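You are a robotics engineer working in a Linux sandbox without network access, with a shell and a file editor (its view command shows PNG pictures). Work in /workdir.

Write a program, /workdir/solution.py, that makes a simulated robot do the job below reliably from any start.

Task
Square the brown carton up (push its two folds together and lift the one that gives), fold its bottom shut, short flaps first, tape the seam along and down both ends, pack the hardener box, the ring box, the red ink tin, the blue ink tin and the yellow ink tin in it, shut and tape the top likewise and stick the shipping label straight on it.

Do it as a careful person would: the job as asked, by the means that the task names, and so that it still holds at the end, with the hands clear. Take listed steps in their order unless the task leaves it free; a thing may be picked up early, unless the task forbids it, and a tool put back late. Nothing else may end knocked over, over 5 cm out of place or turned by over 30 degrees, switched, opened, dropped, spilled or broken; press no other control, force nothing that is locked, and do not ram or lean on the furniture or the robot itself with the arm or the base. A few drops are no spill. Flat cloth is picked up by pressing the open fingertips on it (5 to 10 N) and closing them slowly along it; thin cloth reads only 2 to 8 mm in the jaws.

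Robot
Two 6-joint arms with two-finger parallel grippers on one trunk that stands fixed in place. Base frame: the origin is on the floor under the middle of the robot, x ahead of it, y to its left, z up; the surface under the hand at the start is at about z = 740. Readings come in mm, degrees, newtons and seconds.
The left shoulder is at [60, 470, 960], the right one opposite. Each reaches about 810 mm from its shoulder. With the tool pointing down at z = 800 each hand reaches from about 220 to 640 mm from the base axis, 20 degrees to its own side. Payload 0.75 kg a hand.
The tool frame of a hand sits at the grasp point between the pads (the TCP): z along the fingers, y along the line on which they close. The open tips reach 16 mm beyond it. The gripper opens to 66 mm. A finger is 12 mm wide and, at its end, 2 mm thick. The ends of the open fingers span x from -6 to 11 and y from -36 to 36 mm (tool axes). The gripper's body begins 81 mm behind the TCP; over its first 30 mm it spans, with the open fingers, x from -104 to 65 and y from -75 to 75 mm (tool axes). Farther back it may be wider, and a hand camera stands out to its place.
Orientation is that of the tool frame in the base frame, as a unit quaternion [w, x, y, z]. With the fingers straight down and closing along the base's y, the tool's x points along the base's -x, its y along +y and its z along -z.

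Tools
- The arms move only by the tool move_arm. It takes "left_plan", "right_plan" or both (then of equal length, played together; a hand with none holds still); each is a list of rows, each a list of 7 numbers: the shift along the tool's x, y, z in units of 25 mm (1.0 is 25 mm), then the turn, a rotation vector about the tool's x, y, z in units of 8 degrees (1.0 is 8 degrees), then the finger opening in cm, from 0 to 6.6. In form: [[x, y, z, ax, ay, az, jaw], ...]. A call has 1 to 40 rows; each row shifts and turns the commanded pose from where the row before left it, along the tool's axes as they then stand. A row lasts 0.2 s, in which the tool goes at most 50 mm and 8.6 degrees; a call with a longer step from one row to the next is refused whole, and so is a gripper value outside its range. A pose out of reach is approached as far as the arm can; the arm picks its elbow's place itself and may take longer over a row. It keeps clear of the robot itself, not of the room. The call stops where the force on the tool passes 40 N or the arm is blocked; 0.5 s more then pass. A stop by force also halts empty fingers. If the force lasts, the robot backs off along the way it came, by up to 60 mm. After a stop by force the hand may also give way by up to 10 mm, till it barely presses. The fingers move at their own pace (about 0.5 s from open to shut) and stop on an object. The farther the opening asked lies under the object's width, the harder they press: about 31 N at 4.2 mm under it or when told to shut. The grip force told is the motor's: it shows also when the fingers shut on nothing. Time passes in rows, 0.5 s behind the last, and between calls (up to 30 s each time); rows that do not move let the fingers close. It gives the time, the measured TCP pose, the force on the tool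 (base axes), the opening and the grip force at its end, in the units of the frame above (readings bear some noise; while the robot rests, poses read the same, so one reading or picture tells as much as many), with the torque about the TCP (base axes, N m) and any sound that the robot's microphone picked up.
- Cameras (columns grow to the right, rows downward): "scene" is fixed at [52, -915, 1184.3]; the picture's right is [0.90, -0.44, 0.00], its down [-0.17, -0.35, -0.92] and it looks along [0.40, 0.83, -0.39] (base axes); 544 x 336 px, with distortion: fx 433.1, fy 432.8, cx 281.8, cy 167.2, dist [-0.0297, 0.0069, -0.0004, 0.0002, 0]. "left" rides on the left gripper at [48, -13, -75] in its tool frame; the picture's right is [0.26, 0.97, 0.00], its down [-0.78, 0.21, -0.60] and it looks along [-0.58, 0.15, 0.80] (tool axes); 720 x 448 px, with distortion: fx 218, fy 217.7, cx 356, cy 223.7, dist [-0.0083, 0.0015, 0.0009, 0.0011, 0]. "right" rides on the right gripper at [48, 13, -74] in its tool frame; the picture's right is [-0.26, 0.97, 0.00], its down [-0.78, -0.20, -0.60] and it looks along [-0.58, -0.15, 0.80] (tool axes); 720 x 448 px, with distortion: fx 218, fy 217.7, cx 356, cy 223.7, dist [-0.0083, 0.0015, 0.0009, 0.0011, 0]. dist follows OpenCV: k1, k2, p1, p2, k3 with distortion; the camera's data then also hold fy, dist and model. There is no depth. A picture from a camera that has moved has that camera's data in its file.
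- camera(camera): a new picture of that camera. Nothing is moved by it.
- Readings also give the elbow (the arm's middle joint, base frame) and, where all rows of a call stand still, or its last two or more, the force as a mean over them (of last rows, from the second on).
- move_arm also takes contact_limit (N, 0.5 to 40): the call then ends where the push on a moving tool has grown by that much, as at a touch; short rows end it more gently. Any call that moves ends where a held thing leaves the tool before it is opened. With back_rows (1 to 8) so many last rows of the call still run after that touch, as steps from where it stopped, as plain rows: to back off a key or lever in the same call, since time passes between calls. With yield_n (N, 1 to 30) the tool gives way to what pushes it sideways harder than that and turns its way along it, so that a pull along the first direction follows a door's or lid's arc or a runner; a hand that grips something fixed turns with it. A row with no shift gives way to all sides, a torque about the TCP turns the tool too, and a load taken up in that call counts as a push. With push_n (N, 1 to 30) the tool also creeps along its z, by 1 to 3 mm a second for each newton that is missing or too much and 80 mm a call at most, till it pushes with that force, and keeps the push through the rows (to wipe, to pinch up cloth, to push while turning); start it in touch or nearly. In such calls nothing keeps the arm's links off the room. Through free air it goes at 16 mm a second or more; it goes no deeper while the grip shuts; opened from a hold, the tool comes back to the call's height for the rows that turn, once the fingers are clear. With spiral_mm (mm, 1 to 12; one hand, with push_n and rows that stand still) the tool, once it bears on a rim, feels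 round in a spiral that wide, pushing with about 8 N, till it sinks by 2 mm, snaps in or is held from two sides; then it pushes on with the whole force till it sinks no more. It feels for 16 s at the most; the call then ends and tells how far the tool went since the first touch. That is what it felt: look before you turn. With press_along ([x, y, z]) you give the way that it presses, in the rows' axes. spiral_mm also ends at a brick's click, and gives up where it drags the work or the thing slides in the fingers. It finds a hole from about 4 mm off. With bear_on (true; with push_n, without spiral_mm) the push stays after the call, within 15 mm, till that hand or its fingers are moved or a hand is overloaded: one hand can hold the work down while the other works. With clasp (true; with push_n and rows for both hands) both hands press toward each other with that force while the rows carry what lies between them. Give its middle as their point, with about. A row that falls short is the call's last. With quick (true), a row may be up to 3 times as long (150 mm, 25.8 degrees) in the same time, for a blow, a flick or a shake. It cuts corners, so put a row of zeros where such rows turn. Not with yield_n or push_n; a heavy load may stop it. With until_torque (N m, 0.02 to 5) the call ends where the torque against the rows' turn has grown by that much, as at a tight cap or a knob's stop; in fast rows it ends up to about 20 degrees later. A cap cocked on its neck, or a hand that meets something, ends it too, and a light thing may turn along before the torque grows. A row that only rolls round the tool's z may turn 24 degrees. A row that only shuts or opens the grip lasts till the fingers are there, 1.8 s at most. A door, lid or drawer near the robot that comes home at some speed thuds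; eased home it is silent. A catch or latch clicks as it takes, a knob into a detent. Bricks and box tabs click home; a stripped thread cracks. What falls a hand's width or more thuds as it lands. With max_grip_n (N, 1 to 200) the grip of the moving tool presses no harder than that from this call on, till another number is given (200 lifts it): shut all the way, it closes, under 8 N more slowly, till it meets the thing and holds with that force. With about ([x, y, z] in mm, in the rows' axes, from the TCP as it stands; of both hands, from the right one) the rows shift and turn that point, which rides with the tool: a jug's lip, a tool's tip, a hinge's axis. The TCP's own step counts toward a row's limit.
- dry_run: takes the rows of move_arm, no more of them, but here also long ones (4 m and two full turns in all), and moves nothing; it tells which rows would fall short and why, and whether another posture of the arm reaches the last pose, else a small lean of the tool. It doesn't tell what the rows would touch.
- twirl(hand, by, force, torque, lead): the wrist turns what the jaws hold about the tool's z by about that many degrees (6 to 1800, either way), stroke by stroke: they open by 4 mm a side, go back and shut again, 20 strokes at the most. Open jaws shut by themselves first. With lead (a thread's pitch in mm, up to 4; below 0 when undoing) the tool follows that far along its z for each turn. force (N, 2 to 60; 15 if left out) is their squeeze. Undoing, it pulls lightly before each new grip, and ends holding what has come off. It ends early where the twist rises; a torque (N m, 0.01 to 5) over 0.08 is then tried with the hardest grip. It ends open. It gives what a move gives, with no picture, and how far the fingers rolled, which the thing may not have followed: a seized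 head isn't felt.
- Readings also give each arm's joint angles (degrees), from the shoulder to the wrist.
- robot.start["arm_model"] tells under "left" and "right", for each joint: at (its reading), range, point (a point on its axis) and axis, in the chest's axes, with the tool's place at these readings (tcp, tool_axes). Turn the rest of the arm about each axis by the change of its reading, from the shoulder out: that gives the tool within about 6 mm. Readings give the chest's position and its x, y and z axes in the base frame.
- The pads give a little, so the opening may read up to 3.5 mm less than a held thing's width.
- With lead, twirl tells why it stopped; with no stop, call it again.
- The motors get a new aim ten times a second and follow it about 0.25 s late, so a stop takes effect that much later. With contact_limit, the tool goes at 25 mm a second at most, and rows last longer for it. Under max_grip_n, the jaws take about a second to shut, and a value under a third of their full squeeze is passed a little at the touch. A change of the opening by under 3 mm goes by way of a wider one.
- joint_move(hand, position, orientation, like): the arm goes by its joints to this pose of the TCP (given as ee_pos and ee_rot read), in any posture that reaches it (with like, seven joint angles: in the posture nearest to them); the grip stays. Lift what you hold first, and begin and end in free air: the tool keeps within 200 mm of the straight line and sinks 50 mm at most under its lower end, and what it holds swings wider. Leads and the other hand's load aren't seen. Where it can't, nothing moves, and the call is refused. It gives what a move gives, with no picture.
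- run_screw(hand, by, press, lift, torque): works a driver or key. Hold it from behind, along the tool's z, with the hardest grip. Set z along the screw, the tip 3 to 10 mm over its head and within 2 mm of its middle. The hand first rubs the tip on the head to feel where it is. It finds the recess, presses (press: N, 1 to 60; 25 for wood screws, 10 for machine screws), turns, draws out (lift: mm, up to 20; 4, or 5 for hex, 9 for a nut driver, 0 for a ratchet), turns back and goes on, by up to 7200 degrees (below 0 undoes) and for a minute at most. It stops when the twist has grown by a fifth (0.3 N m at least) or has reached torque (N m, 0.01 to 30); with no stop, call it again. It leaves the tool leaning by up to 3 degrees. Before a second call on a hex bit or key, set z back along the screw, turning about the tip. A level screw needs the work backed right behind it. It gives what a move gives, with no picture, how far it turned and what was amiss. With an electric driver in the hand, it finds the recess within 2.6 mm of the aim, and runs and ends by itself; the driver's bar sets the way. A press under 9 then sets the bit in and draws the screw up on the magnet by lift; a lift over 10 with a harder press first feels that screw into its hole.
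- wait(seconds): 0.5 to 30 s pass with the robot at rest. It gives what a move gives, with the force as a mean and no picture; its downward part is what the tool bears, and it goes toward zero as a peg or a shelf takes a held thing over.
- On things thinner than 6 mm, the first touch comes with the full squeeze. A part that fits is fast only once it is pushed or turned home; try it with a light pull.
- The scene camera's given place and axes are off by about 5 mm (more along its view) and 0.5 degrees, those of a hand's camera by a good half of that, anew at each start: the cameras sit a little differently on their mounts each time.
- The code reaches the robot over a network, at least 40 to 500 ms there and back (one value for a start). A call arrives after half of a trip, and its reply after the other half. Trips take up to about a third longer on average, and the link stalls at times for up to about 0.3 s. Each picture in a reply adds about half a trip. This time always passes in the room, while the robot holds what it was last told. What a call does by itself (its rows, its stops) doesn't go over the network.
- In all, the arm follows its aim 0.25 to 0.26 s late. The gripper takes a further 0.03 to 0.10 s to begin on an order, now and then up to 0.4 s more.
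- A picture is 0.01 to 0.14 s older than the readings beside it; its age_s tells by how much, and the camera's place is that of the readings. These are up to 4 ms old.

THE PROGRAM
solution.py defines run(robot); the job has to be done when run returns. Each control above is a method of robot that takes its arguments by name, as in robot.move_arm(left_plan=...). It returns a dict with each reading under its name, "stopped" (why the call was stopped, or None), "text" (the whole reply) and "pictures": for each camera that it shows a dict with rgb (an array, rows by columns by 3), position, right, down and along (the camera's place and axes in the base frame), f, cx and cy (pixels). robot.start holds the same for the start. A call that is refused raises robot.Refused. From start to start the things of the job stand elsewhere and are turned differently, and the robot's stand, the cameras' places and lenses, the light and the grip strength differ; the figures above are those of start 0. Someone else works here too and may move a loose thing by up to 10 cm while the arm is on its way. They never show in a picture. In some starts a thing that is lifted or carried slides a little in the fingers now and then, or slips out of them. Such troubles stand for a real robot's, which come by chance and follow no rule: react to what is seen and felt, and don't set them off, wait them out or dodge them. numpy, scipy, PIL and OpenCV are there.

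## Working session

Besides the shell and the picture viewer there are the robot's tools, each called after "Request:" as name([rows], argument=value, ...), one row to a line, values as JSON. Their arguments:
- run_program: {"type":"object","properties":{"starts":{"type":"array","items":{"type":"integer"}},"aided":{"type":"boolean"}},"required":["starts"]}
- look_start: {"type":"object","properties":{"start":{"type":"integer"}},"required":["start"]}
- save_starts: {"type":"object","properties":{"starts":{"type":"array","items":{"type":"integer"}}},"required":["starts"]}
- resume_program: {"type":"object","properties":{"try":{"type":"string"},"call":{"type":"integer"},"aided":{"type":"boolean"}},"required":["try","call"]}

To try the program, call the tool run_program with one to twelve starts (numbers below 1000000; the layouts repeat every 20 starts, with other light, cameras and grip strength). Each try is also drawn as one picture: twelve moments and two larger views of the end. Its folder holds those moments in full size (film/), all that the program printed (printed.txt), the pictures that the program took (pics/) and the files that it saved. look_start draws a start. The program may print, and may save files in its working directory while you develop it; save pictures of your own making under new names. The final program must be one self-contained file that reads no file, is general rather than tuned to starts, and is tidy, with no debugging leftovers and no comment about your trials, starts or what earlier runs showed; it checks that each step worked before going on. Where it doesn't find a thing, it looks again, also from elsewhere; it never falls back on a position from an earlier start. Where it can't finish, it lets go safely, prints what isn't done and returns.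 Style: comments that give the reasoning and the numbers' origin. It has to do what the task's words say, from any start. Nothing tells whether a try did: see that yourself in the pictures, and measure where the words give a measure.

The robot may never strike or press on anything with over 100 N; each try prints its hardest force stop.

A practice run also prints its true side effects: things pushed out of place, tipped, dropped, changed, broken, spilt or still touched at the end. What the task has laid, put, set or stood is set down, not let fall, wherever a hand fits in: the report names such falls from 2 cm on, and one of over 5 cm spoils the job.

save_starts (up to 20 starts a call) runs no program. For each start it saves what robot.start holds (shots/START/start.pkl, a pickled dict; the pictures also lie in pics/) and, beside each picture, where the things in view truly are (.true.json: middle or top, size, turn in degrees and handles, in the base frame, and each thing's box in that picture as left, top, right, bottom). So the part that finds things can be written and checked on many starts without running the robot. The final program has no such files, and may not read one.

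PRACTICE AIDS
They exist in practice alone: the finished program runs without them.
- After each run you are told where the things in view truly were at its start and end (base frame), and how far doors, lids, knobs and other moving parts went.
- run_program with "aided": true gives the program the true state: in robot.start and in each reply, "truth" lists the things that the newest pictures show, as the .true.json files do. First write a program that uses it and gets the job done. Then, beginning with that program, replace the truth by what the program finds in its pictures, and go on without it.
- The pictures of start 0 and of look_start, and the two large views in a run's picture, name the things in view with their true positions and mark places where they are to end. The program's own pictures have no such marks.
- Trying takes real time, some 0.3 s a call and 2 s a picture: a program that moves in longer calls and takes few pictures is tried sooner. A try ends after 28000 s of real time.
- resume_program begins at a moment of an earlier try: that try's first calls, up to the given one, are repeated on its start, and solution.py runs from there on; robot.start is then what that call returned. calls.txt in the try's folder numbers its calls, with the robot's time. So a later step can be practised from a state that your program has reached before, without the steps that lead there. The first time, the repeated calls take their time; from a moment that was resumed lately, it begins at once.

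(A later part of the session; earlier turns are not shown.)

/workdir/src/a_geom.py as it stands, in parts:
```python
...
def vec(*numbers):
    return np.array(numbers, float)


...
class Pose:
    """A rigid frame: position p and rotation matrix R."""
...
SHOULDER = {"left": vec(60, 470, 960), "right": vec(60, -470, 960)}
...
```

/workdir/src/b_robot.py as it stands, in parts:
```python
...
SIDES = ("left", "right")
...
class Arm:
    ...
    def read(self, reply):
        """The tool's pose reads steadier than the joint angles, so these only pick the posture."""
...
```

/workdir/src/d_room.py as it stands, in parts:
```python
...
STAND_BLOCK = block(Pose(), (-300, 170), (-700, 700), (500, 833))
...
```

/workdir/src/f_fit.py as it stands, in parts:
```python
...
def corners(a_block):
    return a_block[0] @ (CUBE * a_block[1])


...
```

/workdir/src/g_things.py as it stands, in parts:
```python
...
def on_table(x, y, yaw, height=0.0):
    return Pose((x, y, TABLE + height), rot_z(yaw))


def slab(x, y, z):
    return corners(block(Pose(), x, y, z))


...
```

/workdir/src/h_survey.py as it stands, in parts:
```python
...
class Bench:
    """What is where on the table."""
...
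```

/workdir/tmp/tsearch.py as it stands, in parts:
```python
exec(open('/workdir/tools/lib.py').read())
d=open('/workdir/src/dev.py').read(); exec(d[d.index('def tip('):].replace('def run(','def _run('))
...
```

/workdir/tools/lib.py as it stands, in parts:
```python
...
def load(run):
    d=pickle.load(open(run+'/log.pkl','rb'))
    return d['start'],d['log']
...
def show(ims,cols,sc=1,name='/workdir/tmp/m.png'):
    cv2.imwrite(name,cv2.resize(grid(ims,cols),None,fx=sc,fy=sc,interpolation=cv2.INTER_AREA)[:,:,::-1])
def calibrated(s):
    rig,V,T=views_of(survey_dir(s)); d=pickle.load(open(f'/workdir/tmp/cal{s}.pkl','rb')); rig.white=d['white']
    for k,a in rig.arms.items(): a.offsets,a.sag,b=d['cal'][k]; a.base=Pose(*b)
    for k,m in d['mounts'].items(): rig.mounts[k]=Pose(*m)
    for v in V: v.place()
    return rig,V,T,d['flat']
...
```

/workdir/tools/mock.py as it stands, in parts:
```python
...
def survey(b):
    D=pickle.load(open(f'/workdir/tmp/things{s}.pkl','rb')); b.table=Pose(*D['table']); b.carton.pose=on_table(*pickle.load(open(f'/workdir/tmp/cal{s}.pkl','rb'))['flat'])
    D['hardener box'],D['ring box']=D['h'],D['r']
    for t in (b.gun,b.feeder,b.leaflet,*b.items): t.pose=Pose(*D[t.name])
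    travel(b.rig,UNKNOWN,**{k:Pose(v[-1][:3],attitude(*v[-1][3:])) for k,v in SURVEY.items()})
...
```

```bash
cd /workdir; for f in e5 e11 e13 e19 e20 e23; do echo "#### $f"; cat exp/$f.py; done
```

```text
#### e5

def tip(p,R): return Pose(p,R).ahead(-TIP)
def corner(p,R): return Pose(p-R@vec(-6,0,16),R)
def main(rig,st):
    set_cal(rig,CAL4); L,R=rig.left,rig.right
    ang=lambda: rig.robot.truth['brown carton left wall']['now']
    al,ar=22,8
    t=rig.robot.truth['brown carton']; C=Pose([*t['centre'][:2],740],rot_z(t['yaw'])); u=C.R[:,0]
    RL=axes(-Z*cos(al)+u*sin(al),-u); RR=axes(-Z*cos(ar)-u*sin(ar),u)
    pl=C@vec(-116,0,5); pr=C@vec(280,0,4)
    rig.move(left=Swing(corner(pl+Z*50,RL)),right=Swing(corner(pr+Z*50,RR)))
    rig.move(left=corner(pl+Z*20,RL),right=corner(pr+Z*20,RR),step=15); rig.settle(L,R)
    rig.move(left=corner(pl,RL),right=corner(pr,RR),step=6)
    checkpoint(rig,'down')
    PL=corner(C@vec(-110,0,4.5),RL); PR=corner(C@vec(271,0,4),RR)
    rig.move(left=Press(PL,3*u-Z),right=Press(PR,-3*u),step=4); tell(rig,'touch','scene')
    for F in (10,15,20,25,29):
        rig.move(left=Press(PL,F*u-Z),right=Press(PR,-F*u)); tell(rig,f'F{F}','scene')
        rig.move(right=Press(PR.moved(14*Z),-F*u),step=4); tell(rig,f'  lift','scene')
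        if ang()>5: break
        rig.move(right=Press(PR,-F*u),step=4)
    checkpoint(rig,'start')
    for a,F in ((12,F),(20,F*.7),(30,10),(45,8),(60,6),(75,5),(90,5)):
        ar=8+a*0.3; RR=axes(-Z*cos(ar)-u*sin(ar),u)
        h=vec(220+160*cos(a),0,160*sin(a)); d=C.R@unit(h)
        PR=corner(C@(h+vec(-110+1+3.5*sin(a),0,3.5-5)),RR)
        rig.move(left=Press(PL,F*u*(d@u)-Z),right=Press(PR,-F*d),step=8); tell(rig,f'a{a}','scene')
    checkpoint(rig,'up')
    rig.move(right=PR.moved(u*50),step=8); tell(rig,'back','scene right')
#### e11

RESUME='008_start4/ck_start.pkl'
def at(p,R,c): return Pose(p-R@vec(*c),R)
def main(rig,st):
    L,R=rig.left,rig.right
    C=Pose([380,-120,740],rot_z(-90)); u=C.R[:,0]
    def left(al,x=0,z=4.5): return at(C@vec(-110+x,0,z),axes(-Z*cos(al)+u*sin(al),-u),(-6,0,16))
    def right(a,ar): return at(C@vec(111+160*cos(a),0,160*sin(a)+8*max(cos(a),0)+2),axes(-Z*cos(ar)-u*sin(ar),u),(-9,0,6))
    for a,F,N,al,ar in ((12,22,0,22,8),(20,14,0,22,8),(30,8,0,24,4),(45,5,0,28,-4),(60,3,1,32,-12),(72,2,3,36,-20),(80,1,4,38,-25)):
        d=C.R@unit(vec(220+160*cos(a),0,160*sin(a))); w=u*cos(a)+Z*sin(a)
        f=-F*d-N*w
        rig.move(left=Press(left(al,z=12*sin(al)),-(f@u)*u-Z),right=Press(right(a,ar),f),step=10)
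        if a>=45: tell(rig,f'a{a}','scene')
    checkpoint(rig,'a80')
    rig.move(left=[left(38,-30,15),left(30,-90,100)]); tell(rig,'left off','scene')
    for a,N in ((90,4),(105,3),(120,2)):
        w=u*cos(a)+Z*sin(a)
        rig.move(right=Press(right(a,-25),-N*w-u),step=10); tell(rig,f'a{a}','scene')
    checkpoint(rig,'a120')
    rig.move(right=[right(105,-25),right(90,-25).moved(3*Z),right(75,-25).moved(15*Z)],step=8); tell(rig,'free','scene')
    rig.robot.wait(seconds=10); tell(rig,'later','scene')
    checkpoint(rig,'free')
#### e13

RESUME='018_start4/ck_a90.pkl'
def at(p,R,c): return Pose(p-R@vec(*c),R)
def main(rig,st):
    L,R=rig.left,rig.right
    C=Pose([382,-200,740],rot_z(-90)); u=C.R[:,0]
    def right(a,ar,dx=0): return at(C@vec(dx+111+160*cos(a),0,160*sin(a)+8*max(cos(a),0)+2),axes(-Z*cos(ar)-u*sin(ar),u),(-9,0,6))
    P=L.goal
    rig.move(left=P.moved(-15*u+3*Z),step=4); tell(rig,'left off','scene')
    rig.move(left=[P.moved(-60*u+60*Z),Swing(Pose([330,200,980],DOWN))]); tell(rig,'left away','scene')
    for a,N,dx in ((105,3,0),(120,1,0),(135,1,10),(150,1,30),(165,1,50)):
        rig.move(right=Press(right(a,-25,dx),-N*Z),step=10); tell(rig,f'a{a}','scene')
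    checkpoint(rig,'flat')
    for a in (150,130,110,95,80):
        rig.move(right=right(a,-25,50).moved(6*Z),step=10); tell(rig,f'a{a}','scene')
    rig.move(right=right(70,-25,50).moved(40*Z),step=10); tell(rig,f'free','scene')
    rig.robot.wait(seconds=20); tell(rig,'later','scene')
    checkpoint(rig,'free')
#### e19

RESUME='020_start4/ck_free.pkl'
ITEMS=[block(Pose([546,110,740]),(-60,60),(-60,60),(0,76)),block(Pose([409,-526,740],rot_z(10)),(-154,154),(-63,63),(0,58)),block(Pose([350,150,740]),(-120,120),(-135,150),(0,40))]
def roll(rig,B0,B1,F=8):
    path=[B0,B0.moved(Z*25)]
    for t in np.linspace(0,1,7)[1:-1]:
        b=B0.toward(B1,t); b.p[2]=TABLE+18+abs(b.R[2,1])*HALF_WIDTH+abs(b.R[2,2])*130.5; path.append(b)
    path+=[B1.moved(Z*18),B1]
    grips={}
    for arm,s in ((rig.left,-1),(rig.right,1)):
        c=[]
        for beta in (10,18,25,33):
            for t in (0.3,0.4,0.5,0.6,0.7):
                up=B0.toward(B1,t).R[2]
                g=at(s*(HALF_LENGTH-2)*X+15*B0.R[2],axes(-s*X*cos(beta)-up*sin(beta),-up),(-6,0,16))
                e,q=min(ease(arm,[b@g for b in path],ITEMS),ease(arm,[B0@g],[],touched=carton_blocks(B0)),key=lambda a:a[0])
                c.append((e,beta,t,g,q))
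        print([(round(a[0]),a[1],a[2]) for a in c])
        e,beta,t,g,q=max(c,key=lambda a:a[0]); print(arm.side,e,beta,t,q); grips[arm.side]=(g,q,s)
    def both(b,F=0,back=0): return {k:Press((b@g).moved(b.R[:,0]*s*back),-s*F*b.R[:,0]) for k,(g,q,s) in grips.items()}
    rig.move(**{k:Swing(p.moved(Z*110),grips[k][1]) for k,p in both(B0,0,35).items()})
    rig.move(**both(B0,0,15)); rig.settle(rig.left,rig.right)
    rig.move(**both(B0,0),step=5); rig.move(**both(B0,F),step=5); tell(rig,'clasp','scene'); rig.move(**both(path[1],F),step=10); tell(rig,'lift','scene')
    rig.move(**{k:[both(b,F)[k] for b in path[2:5]] for k in SIDES},step=15,turn=4); tell(rig,'mid','scene')
    rig.move(**{k:[both(b,F)[k] for b in path[5:-1]] for k in SIDES},step=15,turn=4); tell(rig,'over','scene'); b=true_box(rig); print(b.p,path[-2].p,rotvec(b.R@B1.R.T))
    rig.move(**both(B1,F),step=4); tell(rig,'down','scene')
    rig.move(**both(B1,0)); rig.move(**both(B1,0,22),step=4); tell(rig,'free','scene left right'); b=true_box(rig); print(b.p,B1.p,rotvec(b.R@B1.R.T))
def main(rig,st):
    L,R=rig.left,rig.right
    B0=true_box(rig); B0=Pose([*B0.p[:2],TABLE+HALF_WIDTH],rot_z(-89)@rot_x(-90)); print(B0.p,B0.R)
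    B1=Pose([380,-190,TABLE+130.5],rot_z(-80)@rot_x(180))
    roll(rig,B0,B1)
    checkpoint(rig,'stood')
#### e20

RESUME='027_start4/ck_stood.pkl'
def main(rig,st):
    L,R=rig.left,rig.right
    L.jaw=R.jaw=0
    W={'left':vec(345,-85,917),'right':vec(403,-301,917)}; u=heading(-75); n={'left':-heading(-75-6),'right':heading(-75-6)}
    B=Pose([374,-193,870.5],rot_z(-77)@rot_x(180)); L.held=R.held=None
    def goal(k,a,r=60,lean=25):
        lean=36 if k=='left' else 20
        o=n[k]; along=Z*cos(a)-o*sin(a); face=o*cos(a)+Z*sin(a)
        return tip(W[k]+along*r+face*4,axes(-Z*cos(lean)-o*sin(lean),-heading(15)))
    [travel(rig,rig.arms[k],goal(k,-25),carton_blocks(B)+ITEMS) for k in SIDES]; rig.settle(L,R); tell(rig,'ready','scene'); print(L.q,R.q)
    a=-25
    for top in (60,90,115,140):
        rig.move(**{k:[goal(k,b) for b in np.linspace(a,top,6)[1:]] for k in SIDES},step=10); tell(rig,f'to {top}','scene left')
        a=top-70
        rig.move(**{k:[goal(k,b) for b in np.linspace(top,a,4)[1:]] for k in SIDES},step=10); tell(rig,f'  back','scene right')
    rig.robot.wait(seconds=15); tell(rig,'later','scene right')
    checkpoint(rig,'short')
#### e23

RESUME='030_start4/ck_creased.pkl'
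def main(rig,st):
    L,R=rig.left,rig.right
    rig.move(left=Swing(Pose([330,200,1000],DOWN)))
    B=upside(rig); o=-B.R[:,0]; v=-B.R[:,1]; W=B.p+112*o+46.5*Z
    Rr=axes(-Z*cos(10)+v*sin(10),-v)
    def goal(w,z): return tip(W-o*(w/2-6)+v*10+Z*z,Rr)
    rig.move(right=goal(66,50)); rig.move(right=goal(66,-32),step=10); tell(rig,'in','right')
    for w in (45,28,12):
        R.jaw=w; rig.move(right=goal(w+6,-32),step=4,max_grip_n=15)
    rig.stay(R); tell(rig,f'w{w}','right')
    W=W+vec(0,50,0); rig.move(right=goal(18,-32),step=8); tell(rig,'dragged','right scene')
    R.jaw=66; rig.move(right=[goal(66,-25),goal(66,50)],step=10); tell(rig,'out','right scene')
    checkpoint(rig,'creased')
    B=upside(rig); L.jaw=R.jaw=0; u=B.R[:,0]; v=-B.R[:,1]; print(B.p,u,v)
    AT={}
    def goal(k,a,Rk=None,r=60):
        o=v if k=='right' else -v
        s=MIRROR[k]; along=Z*cos(a)-o*sin(a); face=o*cos(a)+Z*sin(a)
        return tip(B.p+50.5*Z+81.5*o+s*u*25+along*r+face*4,AT[k] if Rk is None else Rk)
    for k in SIDES:
        o=v if k=='right' else -v; c=[]
        for lean in (25,35,45,55):
            for az in range(0,360,20):
                for spin in range(0,360,20):
                    Rk=attitude(lean,az,spin)
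                    if -Rk[:,2]@o<sin(18): continue
                    e,q=ease(rig.arms[k],[goal(k,a,Rk) for a in (-25,30,90)],ITEMS,0,touched=carton_blocks(B,bottom=(90,90)),others=None if k=='left' else arm_balls('left',inverse('left',goal('left',90)),0))
                    c.append((e,lean,az,spin))
        print(max(c)); AT[k]=attitude(*max(c)[1:])
    rig.move(right=R.goal.moved(Z*50),max_grip_n=200)
    for k in SIDES: travel(rig,rig.arms[k],goal(k,-25),carton_blocks(B,bottom=(64,0))+ITEMS)
    rig.settle(L,R); tell(rig,'ready','scene'); print(L.q,R.q)
    a=-25
    for top in (20,45,70,92):
        print('gap',gap_between(*[arm_balls(k,inverse(k,goal(k,top)),0) for k in SIDES]))
        rig.move(**{k:[goal(k,b) for b in np.linspace(a,top,3)[1:]] for k in SIDES},step=10); tell(rig,f'to {top}','scene left'); a=top
    checkpoint(rig,'long')
    rig.move(**{k:[goal(k,60),goal(k,30).moved(Z*20)] for k in SIDES},step=10); tell(rig,f'back','scene left')
    checkpoint(rig,'folded')
```

```bash
cd /workdir; for f in e24 e25 e26 e27 e28; do echo "#### $f"; cat exp/$f.py; done
```

```text
#### e24

RESUME='031_start4/ck_creased.pkl'
def main(rig,st):
    L,R=rig.left,rig.right
    B=upside(rig); L.jaw=R.jaw=0; u=B.R[:,0]; v=-B.R[:,1]; print(B.p,u,v)
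    AT={}
    def goal(k,a,Rk=None):
        o=v if k=='right' else -v; r=66-max(a,0)/9
        s=MIRROR[k]; along=Z*cos(a)-o*sin(a); face=o*cos(a)+Z*sin(a)
        return Press(tip(B.p+50.5*Z+81.5*o+s*u*4+along*r+face*4,AT[k] if Rk is None else Rk),-face*(a>=0)*270/r)
    AT={'left':attitude(55,140,320),'right':attitude(35,300,300)}
    rig.move(right=R.goal.moved(Z*50),max_grip_n=200)
    for k in SIDES: travel(rig,rig.arms[k],goal(k,-25),carton_blocks(B,bottom=(90,0))+ITEMS)
    rig.settle(L,R); tell(rig,'ready','scene'); print(L.q,R.q)
    rig.work(**{k:[goal(k,a) for a in (-2,10,20,32,45,60,75,89)] for k in SIDES}); tell(rig,'shut','scene left')
    checkpoint(rig,'long')
    rig.move(**{k:[goal(k,60).moved(0),goal(k,30).moved(Z*20)] for k in SIDES},step=10); tell(rig,f'back','scene left')
    checkpoint(rig,'folded')
#### e25

RESUME='034_start4/ck_folded.pkl'
def main(rig,st):
    L,R=rig.left,rig.right
    B=upside(rig); u=B.R[:,0]; l=-u; az=B.yaw+180; box=carton_blocks(B,bottom=(90,49))
    rig.move(left=L.goal.moved(Z*30),right=R.goal.moved(Z*30))
    G=Pose([409,-526,769],rot_z(10))@Pose([141.5,-50.5,0])
    tau=38; grasp=Pose([-203,33.5,-7],axes(-Z*cos(tau)+X*sin(tau),X)); P=G@grasp
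    R.jaw=50; travel(rig,R,P.moved(Z*70),box+ITEMS); rig.settle(R)
    rig.move(right=P,step=12); rig.settle(R); rig.grip(R,0); gshow(rig,'grip',grasp,'right')
    tau=53; grasp=Pose([-203,33.5,-7],axes(-Z*cos(tau)+X*sin(tau),X))
    R.load,R.load_point=4,grasp.inv()@vec(-120,45,0); R.touch_point=grasp.inv().p
    rig.move(right=P.moved(Z*80),step=10); rig.move(right=P.moved(Z*150)); R.held=held_gun(grasp)
    L.jaw=66; hold=lambda h: at(B.p+l*70+Z*(52.5+h),attitude(33,az,az),(6,0,16))
    travel(rig,L,hold(70),box+ITEMS); rig.settle(L)
    E=B.p+u*113.75+Z*52.3
    P=gun(E+u*40-Z*60,l,105)@grasp; print(R.joints_for(P))
    travel(rig,R,P,box+[ITEMS[0],ITEMS[2],ITEMS[3]]); rig.settle(R); gshow(rig,'hover',grasp,'scene left right')
    checkpoint(rig,'hover')
    rig.work(left=[Press(hold(h),-F*Z) for h,F in ((40,2),(20,7),(0,15))]); gshow(rig,'held',grasp,'scene left')
    checkpoint(rig,'held')
    B=upside(rig); E=B.p+u*113.75+Z*52.3
    rig.move(right=[gun(E+u*13-Z*60,l,105)@grasp,Press(gun(E+u*12-Z*60,l,105)@grasp,5*l)],step=6); gshow(rig,'press',grasp)
    rig.move(right=Press(gun(E+u*12-Z*5,l,105)@grasp,5*l),step=6); gshow(rig,'up',grasp)
    rig.move(right=[Press(gun(E+12*(u*cos(a)+Z*sin(a)),l,105)@grasp,-5*(u*cos(a)+Z*sin(a))) for a in (0,30,60,90)],step=6); gshow(rig,'edge',grasp)
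    rig.move(right=Press(gun(E+12*Z+l*60,l,105)@grasp,-5*Z),step=6); gshow(rig,'top',grasp,'scene left right')
    checkpoint(rig,'top')
#### e26

RESUME='035_start4/ck_held.pkl'
def main(rig,st):
    L,R=rig.left,rig.right
    B=upside(rig); u=B.R[:,0]; l=-u; E=B.p+u*113.75+Z*52.3
    tau=58; grasp=Pose([-208.7,33.5,-13.5],axes(-Z*cos(tau)+X*sin(tau),X)); R.touch_point=grasp.inv().p
    rig.move(right=gun(E+u*20-Z*80,l,100)@grasp,step=10); rig.settle(R)
    z=-80
    for F in (3,6,9,12):
        rig.move(right=Press(gun(E+u*12+Z*z,l,100)@grasp,F*l),step=6); rig.stay(R,5); z+=15
        rig.move(right=Press(gun(E+u*12+Z*z,l,100)@grasp,F*l),step=6); gshow(rig,f'F{F}',grasp); print('      lack',R.shortfall())
    checkpoint(rig,'wall')
    rig.move(right=Press(gun(E+u*12+Z*0,l,100)@grasp,4*l),step=6); gshow(rig,'up',grasp); print('      lack',R.shortfall())
    rig.move(right=gun(E+u*12+Z*30,l,100)@grasp,step=6); gshow(rig,'free',grasp); print('      lack',R.shortfall())
    checkpoint(rig,'free')
#### e27

RESUME='036_start4/ck_free.pkl'
def main(rig,st):
    L,R=rig.left,rig.right
    B=upside(rig); u=B.R[:,0]; l=-u; E=B.p+u*113.75+Z*52.3
    tau=58; grasp=Pose([-208.7,33.5,-13.5],axes(-Z*cos(tau)+X*sin(tau),X))
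    def G(s,z,phi): return gun(E+l*s+Z*z,l,phi)@grasp
    rig.move(right=[G(8,22,100),G(8,13,100),Press(G(8,12,100),-7*Z)],step=6); gshow(rig,'top',grasp); print('      lack',R.shortfall())
    for s,F in ((40,7),(70,5),(100,3)):
        rig.move(right=[Press(R.goal,-F*Z),Press(G(s,12,100),-F*Z)],step=6); gshow(rig,f's{s}',grasp); print('      lack',R.shortfall())
    P=L.goal; rig.move(left=[P,P.moved(Z*40)],step=8); gshow(rig,'left off',grasp,'scene left')
    rig.move(left=P.moved(Z*60+l*150)); travel(rig,L,watch('left',B.p+l*300+Z*130+X*130,B.p+l*110+Z*40),ITEMS+carton_blocks(B,bottom=(90,90)))
    checkpoint(rig,'half')
    rig.move(right=[Press(R.goal,-7*Z),Press(G(218,12,100),-7*Z)],step=8); gshow(rig,'end',grasp,'scene left'); print('      lack',R.shortfall())
    checkpoint(rig,'end')
    rig.move(right=[G(220,14,100),G(285,14,100)],step=8); gshow(rig,'out',grasp,'scene left')
    for s,z,phi in ((285,-10,100),(283,-25,100),(280,-36,100)):
        rig.move(right=G(s,z,phi),step=8); gshow(rig,f'{z}',grasp,'left'); print('      lack',R.shortfall())
    checkpoint(rig,'low')
    rig.move(right=[G(300,-25,105),G(300,30,105)],step=8); gshow(rig,'away',grasp,'scene left')
#### e28

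RESUME='037_start4/ck_low.pkl'
def main(rig,st):
    L,R=rig.left,rig.right
    B=upside(rig); u=B.R[:,0]; l=-u; E=B.p+u*113.75+Z*52.3
    tau=58; grasp=Pose([-208.7,33.5,-13.5],axes(-Z*cos(tau)+X*sin(tau),X))
    def G(s,z,phi): return gun(E+l*(227.5+s)+Z*z,l,phi)@grasp
    side=np.cross(Z,l); print(side)
    rig.move(right=G(55,-30,100),step=5)
    travel(rig,L,watch('left',B.p+l*230+Z*50+side*150,B.p+l*140+Z*30),ITEMS+carton_blocks(B,bottom=(90,90)))
    gshow(rig,'start',grasp,'left')
    checkpoint(rig,'out')
    for s in (48,42,36,30,24):
        rig.move(right=G(s,-32,100),step=3); gshow(rig,f'{s}',grasp,'left');print('      lack',R.shortfall())
    checkpoint(rig,'low')
    rig.move(right=[G(60,-30,100),G(70,20,100)],step=8); gshow(rig,'away',grasp,'scene left')
```

View /workdir/start0/pics/000_scene.png

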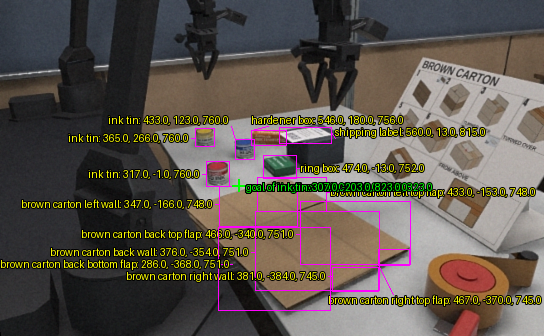

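```bash
cd /workdir; cat old/e_carton.py | tail -60; grep -n "def gun\|def held_gun\|def gshow\|def upside\|def true_box\|def watch" -A12 old/dev.py | head -120
```

```text
# ----------------------------------------------------------------------------------------------
# The carton. Squared up, its frame sits in its middle: x from the left end wall to the right one,
# z toward its top.
# ----------------------------------------------------------------------------------------------

BOARD = 3.5
HALF_LENGTH, HALF_WIDTH = 113.75, 83.3      # to the walls' outer faces
SHORT_HINGE, LONG_HINGE = 46.5, 50.5        # from the middle to the flaps' creases
FLAP = 80.0


def flap_frame(box, end, outward, angle):
    """A flap's frame: origin in the middle of its crease, x along the crease, y out of its outer
    face, z toward its free edge. `end` is 1 (top) or -1, `outward` its wall's normal in the
    carton's frame, `angle` 0 open and 90 shut."""
    short = abs(outward[0]) > 0.5
    crease = outward * ((HALF_LENGTH if short else HALF_WIDTH) - BOARD / 2)
    along = end * Z * cos(angle) - outward * sin(angle)
    face = outward * cos(angle) + end * Z * sin(angle)
    return box @ Pose(crease + end * (SHORT_HINGE if short else LONG_HINGE) * Z,
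                      np.column_stack([np.cross(face, along), face, along]))


def flap_block(box, end, outward, angle):
    half = 77 if abs(outward[0]) > 0.5 else 110
    return block(flap_frame(box, end, outward, angle), (-half, half), (-BOARD / 2, BOARD / 2), (0, FLAP))


def wall_blocks(box):
    x, y, z = (-HALF_LENGTH, HALF_LENGTH), (-HALF_WIDTH, HALF_WIDTH), (-LONG_HINGE, LONG_HINGE)
    return ([block(box, (s * HALF_LENGTH, s * (HALF_LENGTH - BOARD)), y, z) for s in (-1, 1)]
            + [block(box, x, (s * HALF_WIDTH, s * (HALF_WIDTH - BOARD)), z) for s in (-1, 1)])


def carton_blocks(box, top=(0, 0), bottom=(0, 0)):
    """Walls and flaps; `top` and `bottom` are the angles of the short and of the long flaps."""
    return wall_blocks(box) + [flap_block(box, end, s * outward, angle)
                               for end, angles in ((1, top), (-1, bottom))
                               for outward, angle in zip((X, Y), angles) for s in (-1, 1)]
93:def watch(side,eye,target,up=Z):
94-    """tool pose that puts the target in the finger-free upper part of the picture"""
95-    d=unit(target-eye); R=axes(d,up)@rot_y(10)
96-    return Pose(eye-R@CAM_ON_TOOL[side].p,R)
97-def at(p,R,c): return Pose(p-R@vec(*c),R)
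98:def true_box(rig):
99-    T=rig.robot.truth; c=lambda n: vec(*T['brown carton'+n]['centre'])
100-    x=unit(c(' right wall')-c(' left wall')); mid=(c(' right wall')+c(' left wall'))/2
101-    y=mid-c(' back wall')
102-    return Pose(mid,axes(np.cross(x,y),x))
103-ITEMS=[block(Pose([546,110,740]),(-60,60),(-60,60),(0,76)),block(Pose([409,-526,740],rot_z(10)),(-154,154),(-63,63),(0,58)),block(Pose([350,150,740]),(-120,120),(-135,150),(0,40)),block(Pose([779,-220,740]),(-90,90),(-200,200),(0,270))]
104:def upside(rig):
105-    T=rig.robot.truth; c=lambda n: vec(*T['brown carton'+n]['centre'])
106-    x=c(' right wall')-c(' left wall'); return Pose([*((c(' right wall')+c(' left wall'))/2)[:2],870.5],rot_z(atan2(x[1],x[0]))@rot_x(180))
107:def gun(p,l,phi):
108-    xg=-(l*cos(phi)+Z*sin(phi)); n=np.cross(l,-Z)
109-    return Pose(p,axes(n,xg))
110:def gshow(rig,tag,grasp,cams='scene'):
111-    tell(rig,tag,cams); g=rig.robot.truth['red tape gun']; print('      gun',g['centre'],g['tilt'],'err',vec(*g['centre'])-(rig.right.pose@grasp.inv())@vec(-141.5,50.5,0),[t for t in rig.robot.fresh if 'tape' in t['name'] and 'gun' not in t['name']])
112-GUN_BALLS=np.array([(0,0,z,14) for z in (-14,14)]+[(-35,15,-10,25),(-105.5,58.5,0,60)]+[(x,33.5,0,20) for x in (-185,-215,-245,-278)],float)
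113:def held_gun(grasp): return np.column_stack([grasp.inv()@GUN_BALLS[:,:3],GUN_BALLS[:,3]])
```

```bash
cd /workdir; cat > tmp/lay2.py <<'E'
exec(open('/workdir/tools/lib.py').read())
ims=[]
for s in range(20):
    D=pickle.load(open(f'/workdir/tmp/things{s}.pkl','rb')); flat=pickle.load(open(f'/workdir/tmp/cal{s}.pkl','rb'))['flat']
    b=Bench(None); b.table=Pose(*D['table']); b.carton.pose=on_table(*flat); D['hardener box'],D['ring box']=D['h'],D['r']
    for t in (b.gun,b.feeder,b.leaflet,*b.items): t.pose=Pose(*D[t.name])
    im=np.full((290,480,3),255,np.uint8); f=lambda p:np.int32(np.c_[(600-p[:,1])/3,(900-p[:,0])/3])
    cv2.fillConvexPoly(im,cv2.convexHull(f(b.table@slab((0,650),(-1400,0),(0,0)))),(225,225,225))
    cv2.polylines(im,[cv2.convexHull(f(corners(STAND_BLOCK)))],True,(0,0,0))
    for t,c in zip((b.carton,b.gun,b.feeder,b.leaflet,*b.items),[(170,130,80),(200,0,100),(60,60,60),(150,150,150),(0,160,0),(255,0,0),(0,0,255),(220,200,0),(255,120,0)]):
        for bl in t.blocks: cv2.polylines(im,[cv2.convexHull(f(corners(bl)))],True,c,1)
    for k in SIDES: cv2.circle(im,tuple(f(SHOULDER[k][None])[0]),4,(0,0,0),-1)
    cv2.circle(im,tuple(f(vec(350,0,0)[None])[0]),2,(0,0,0),-1)
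    cv2.putText(im,str(s),(5,20),0,0.6,(0,0,0),2); ims.append(im)
show(ims,4)
E
python3 tmp/lay2.py
```

```text
(no output)
```

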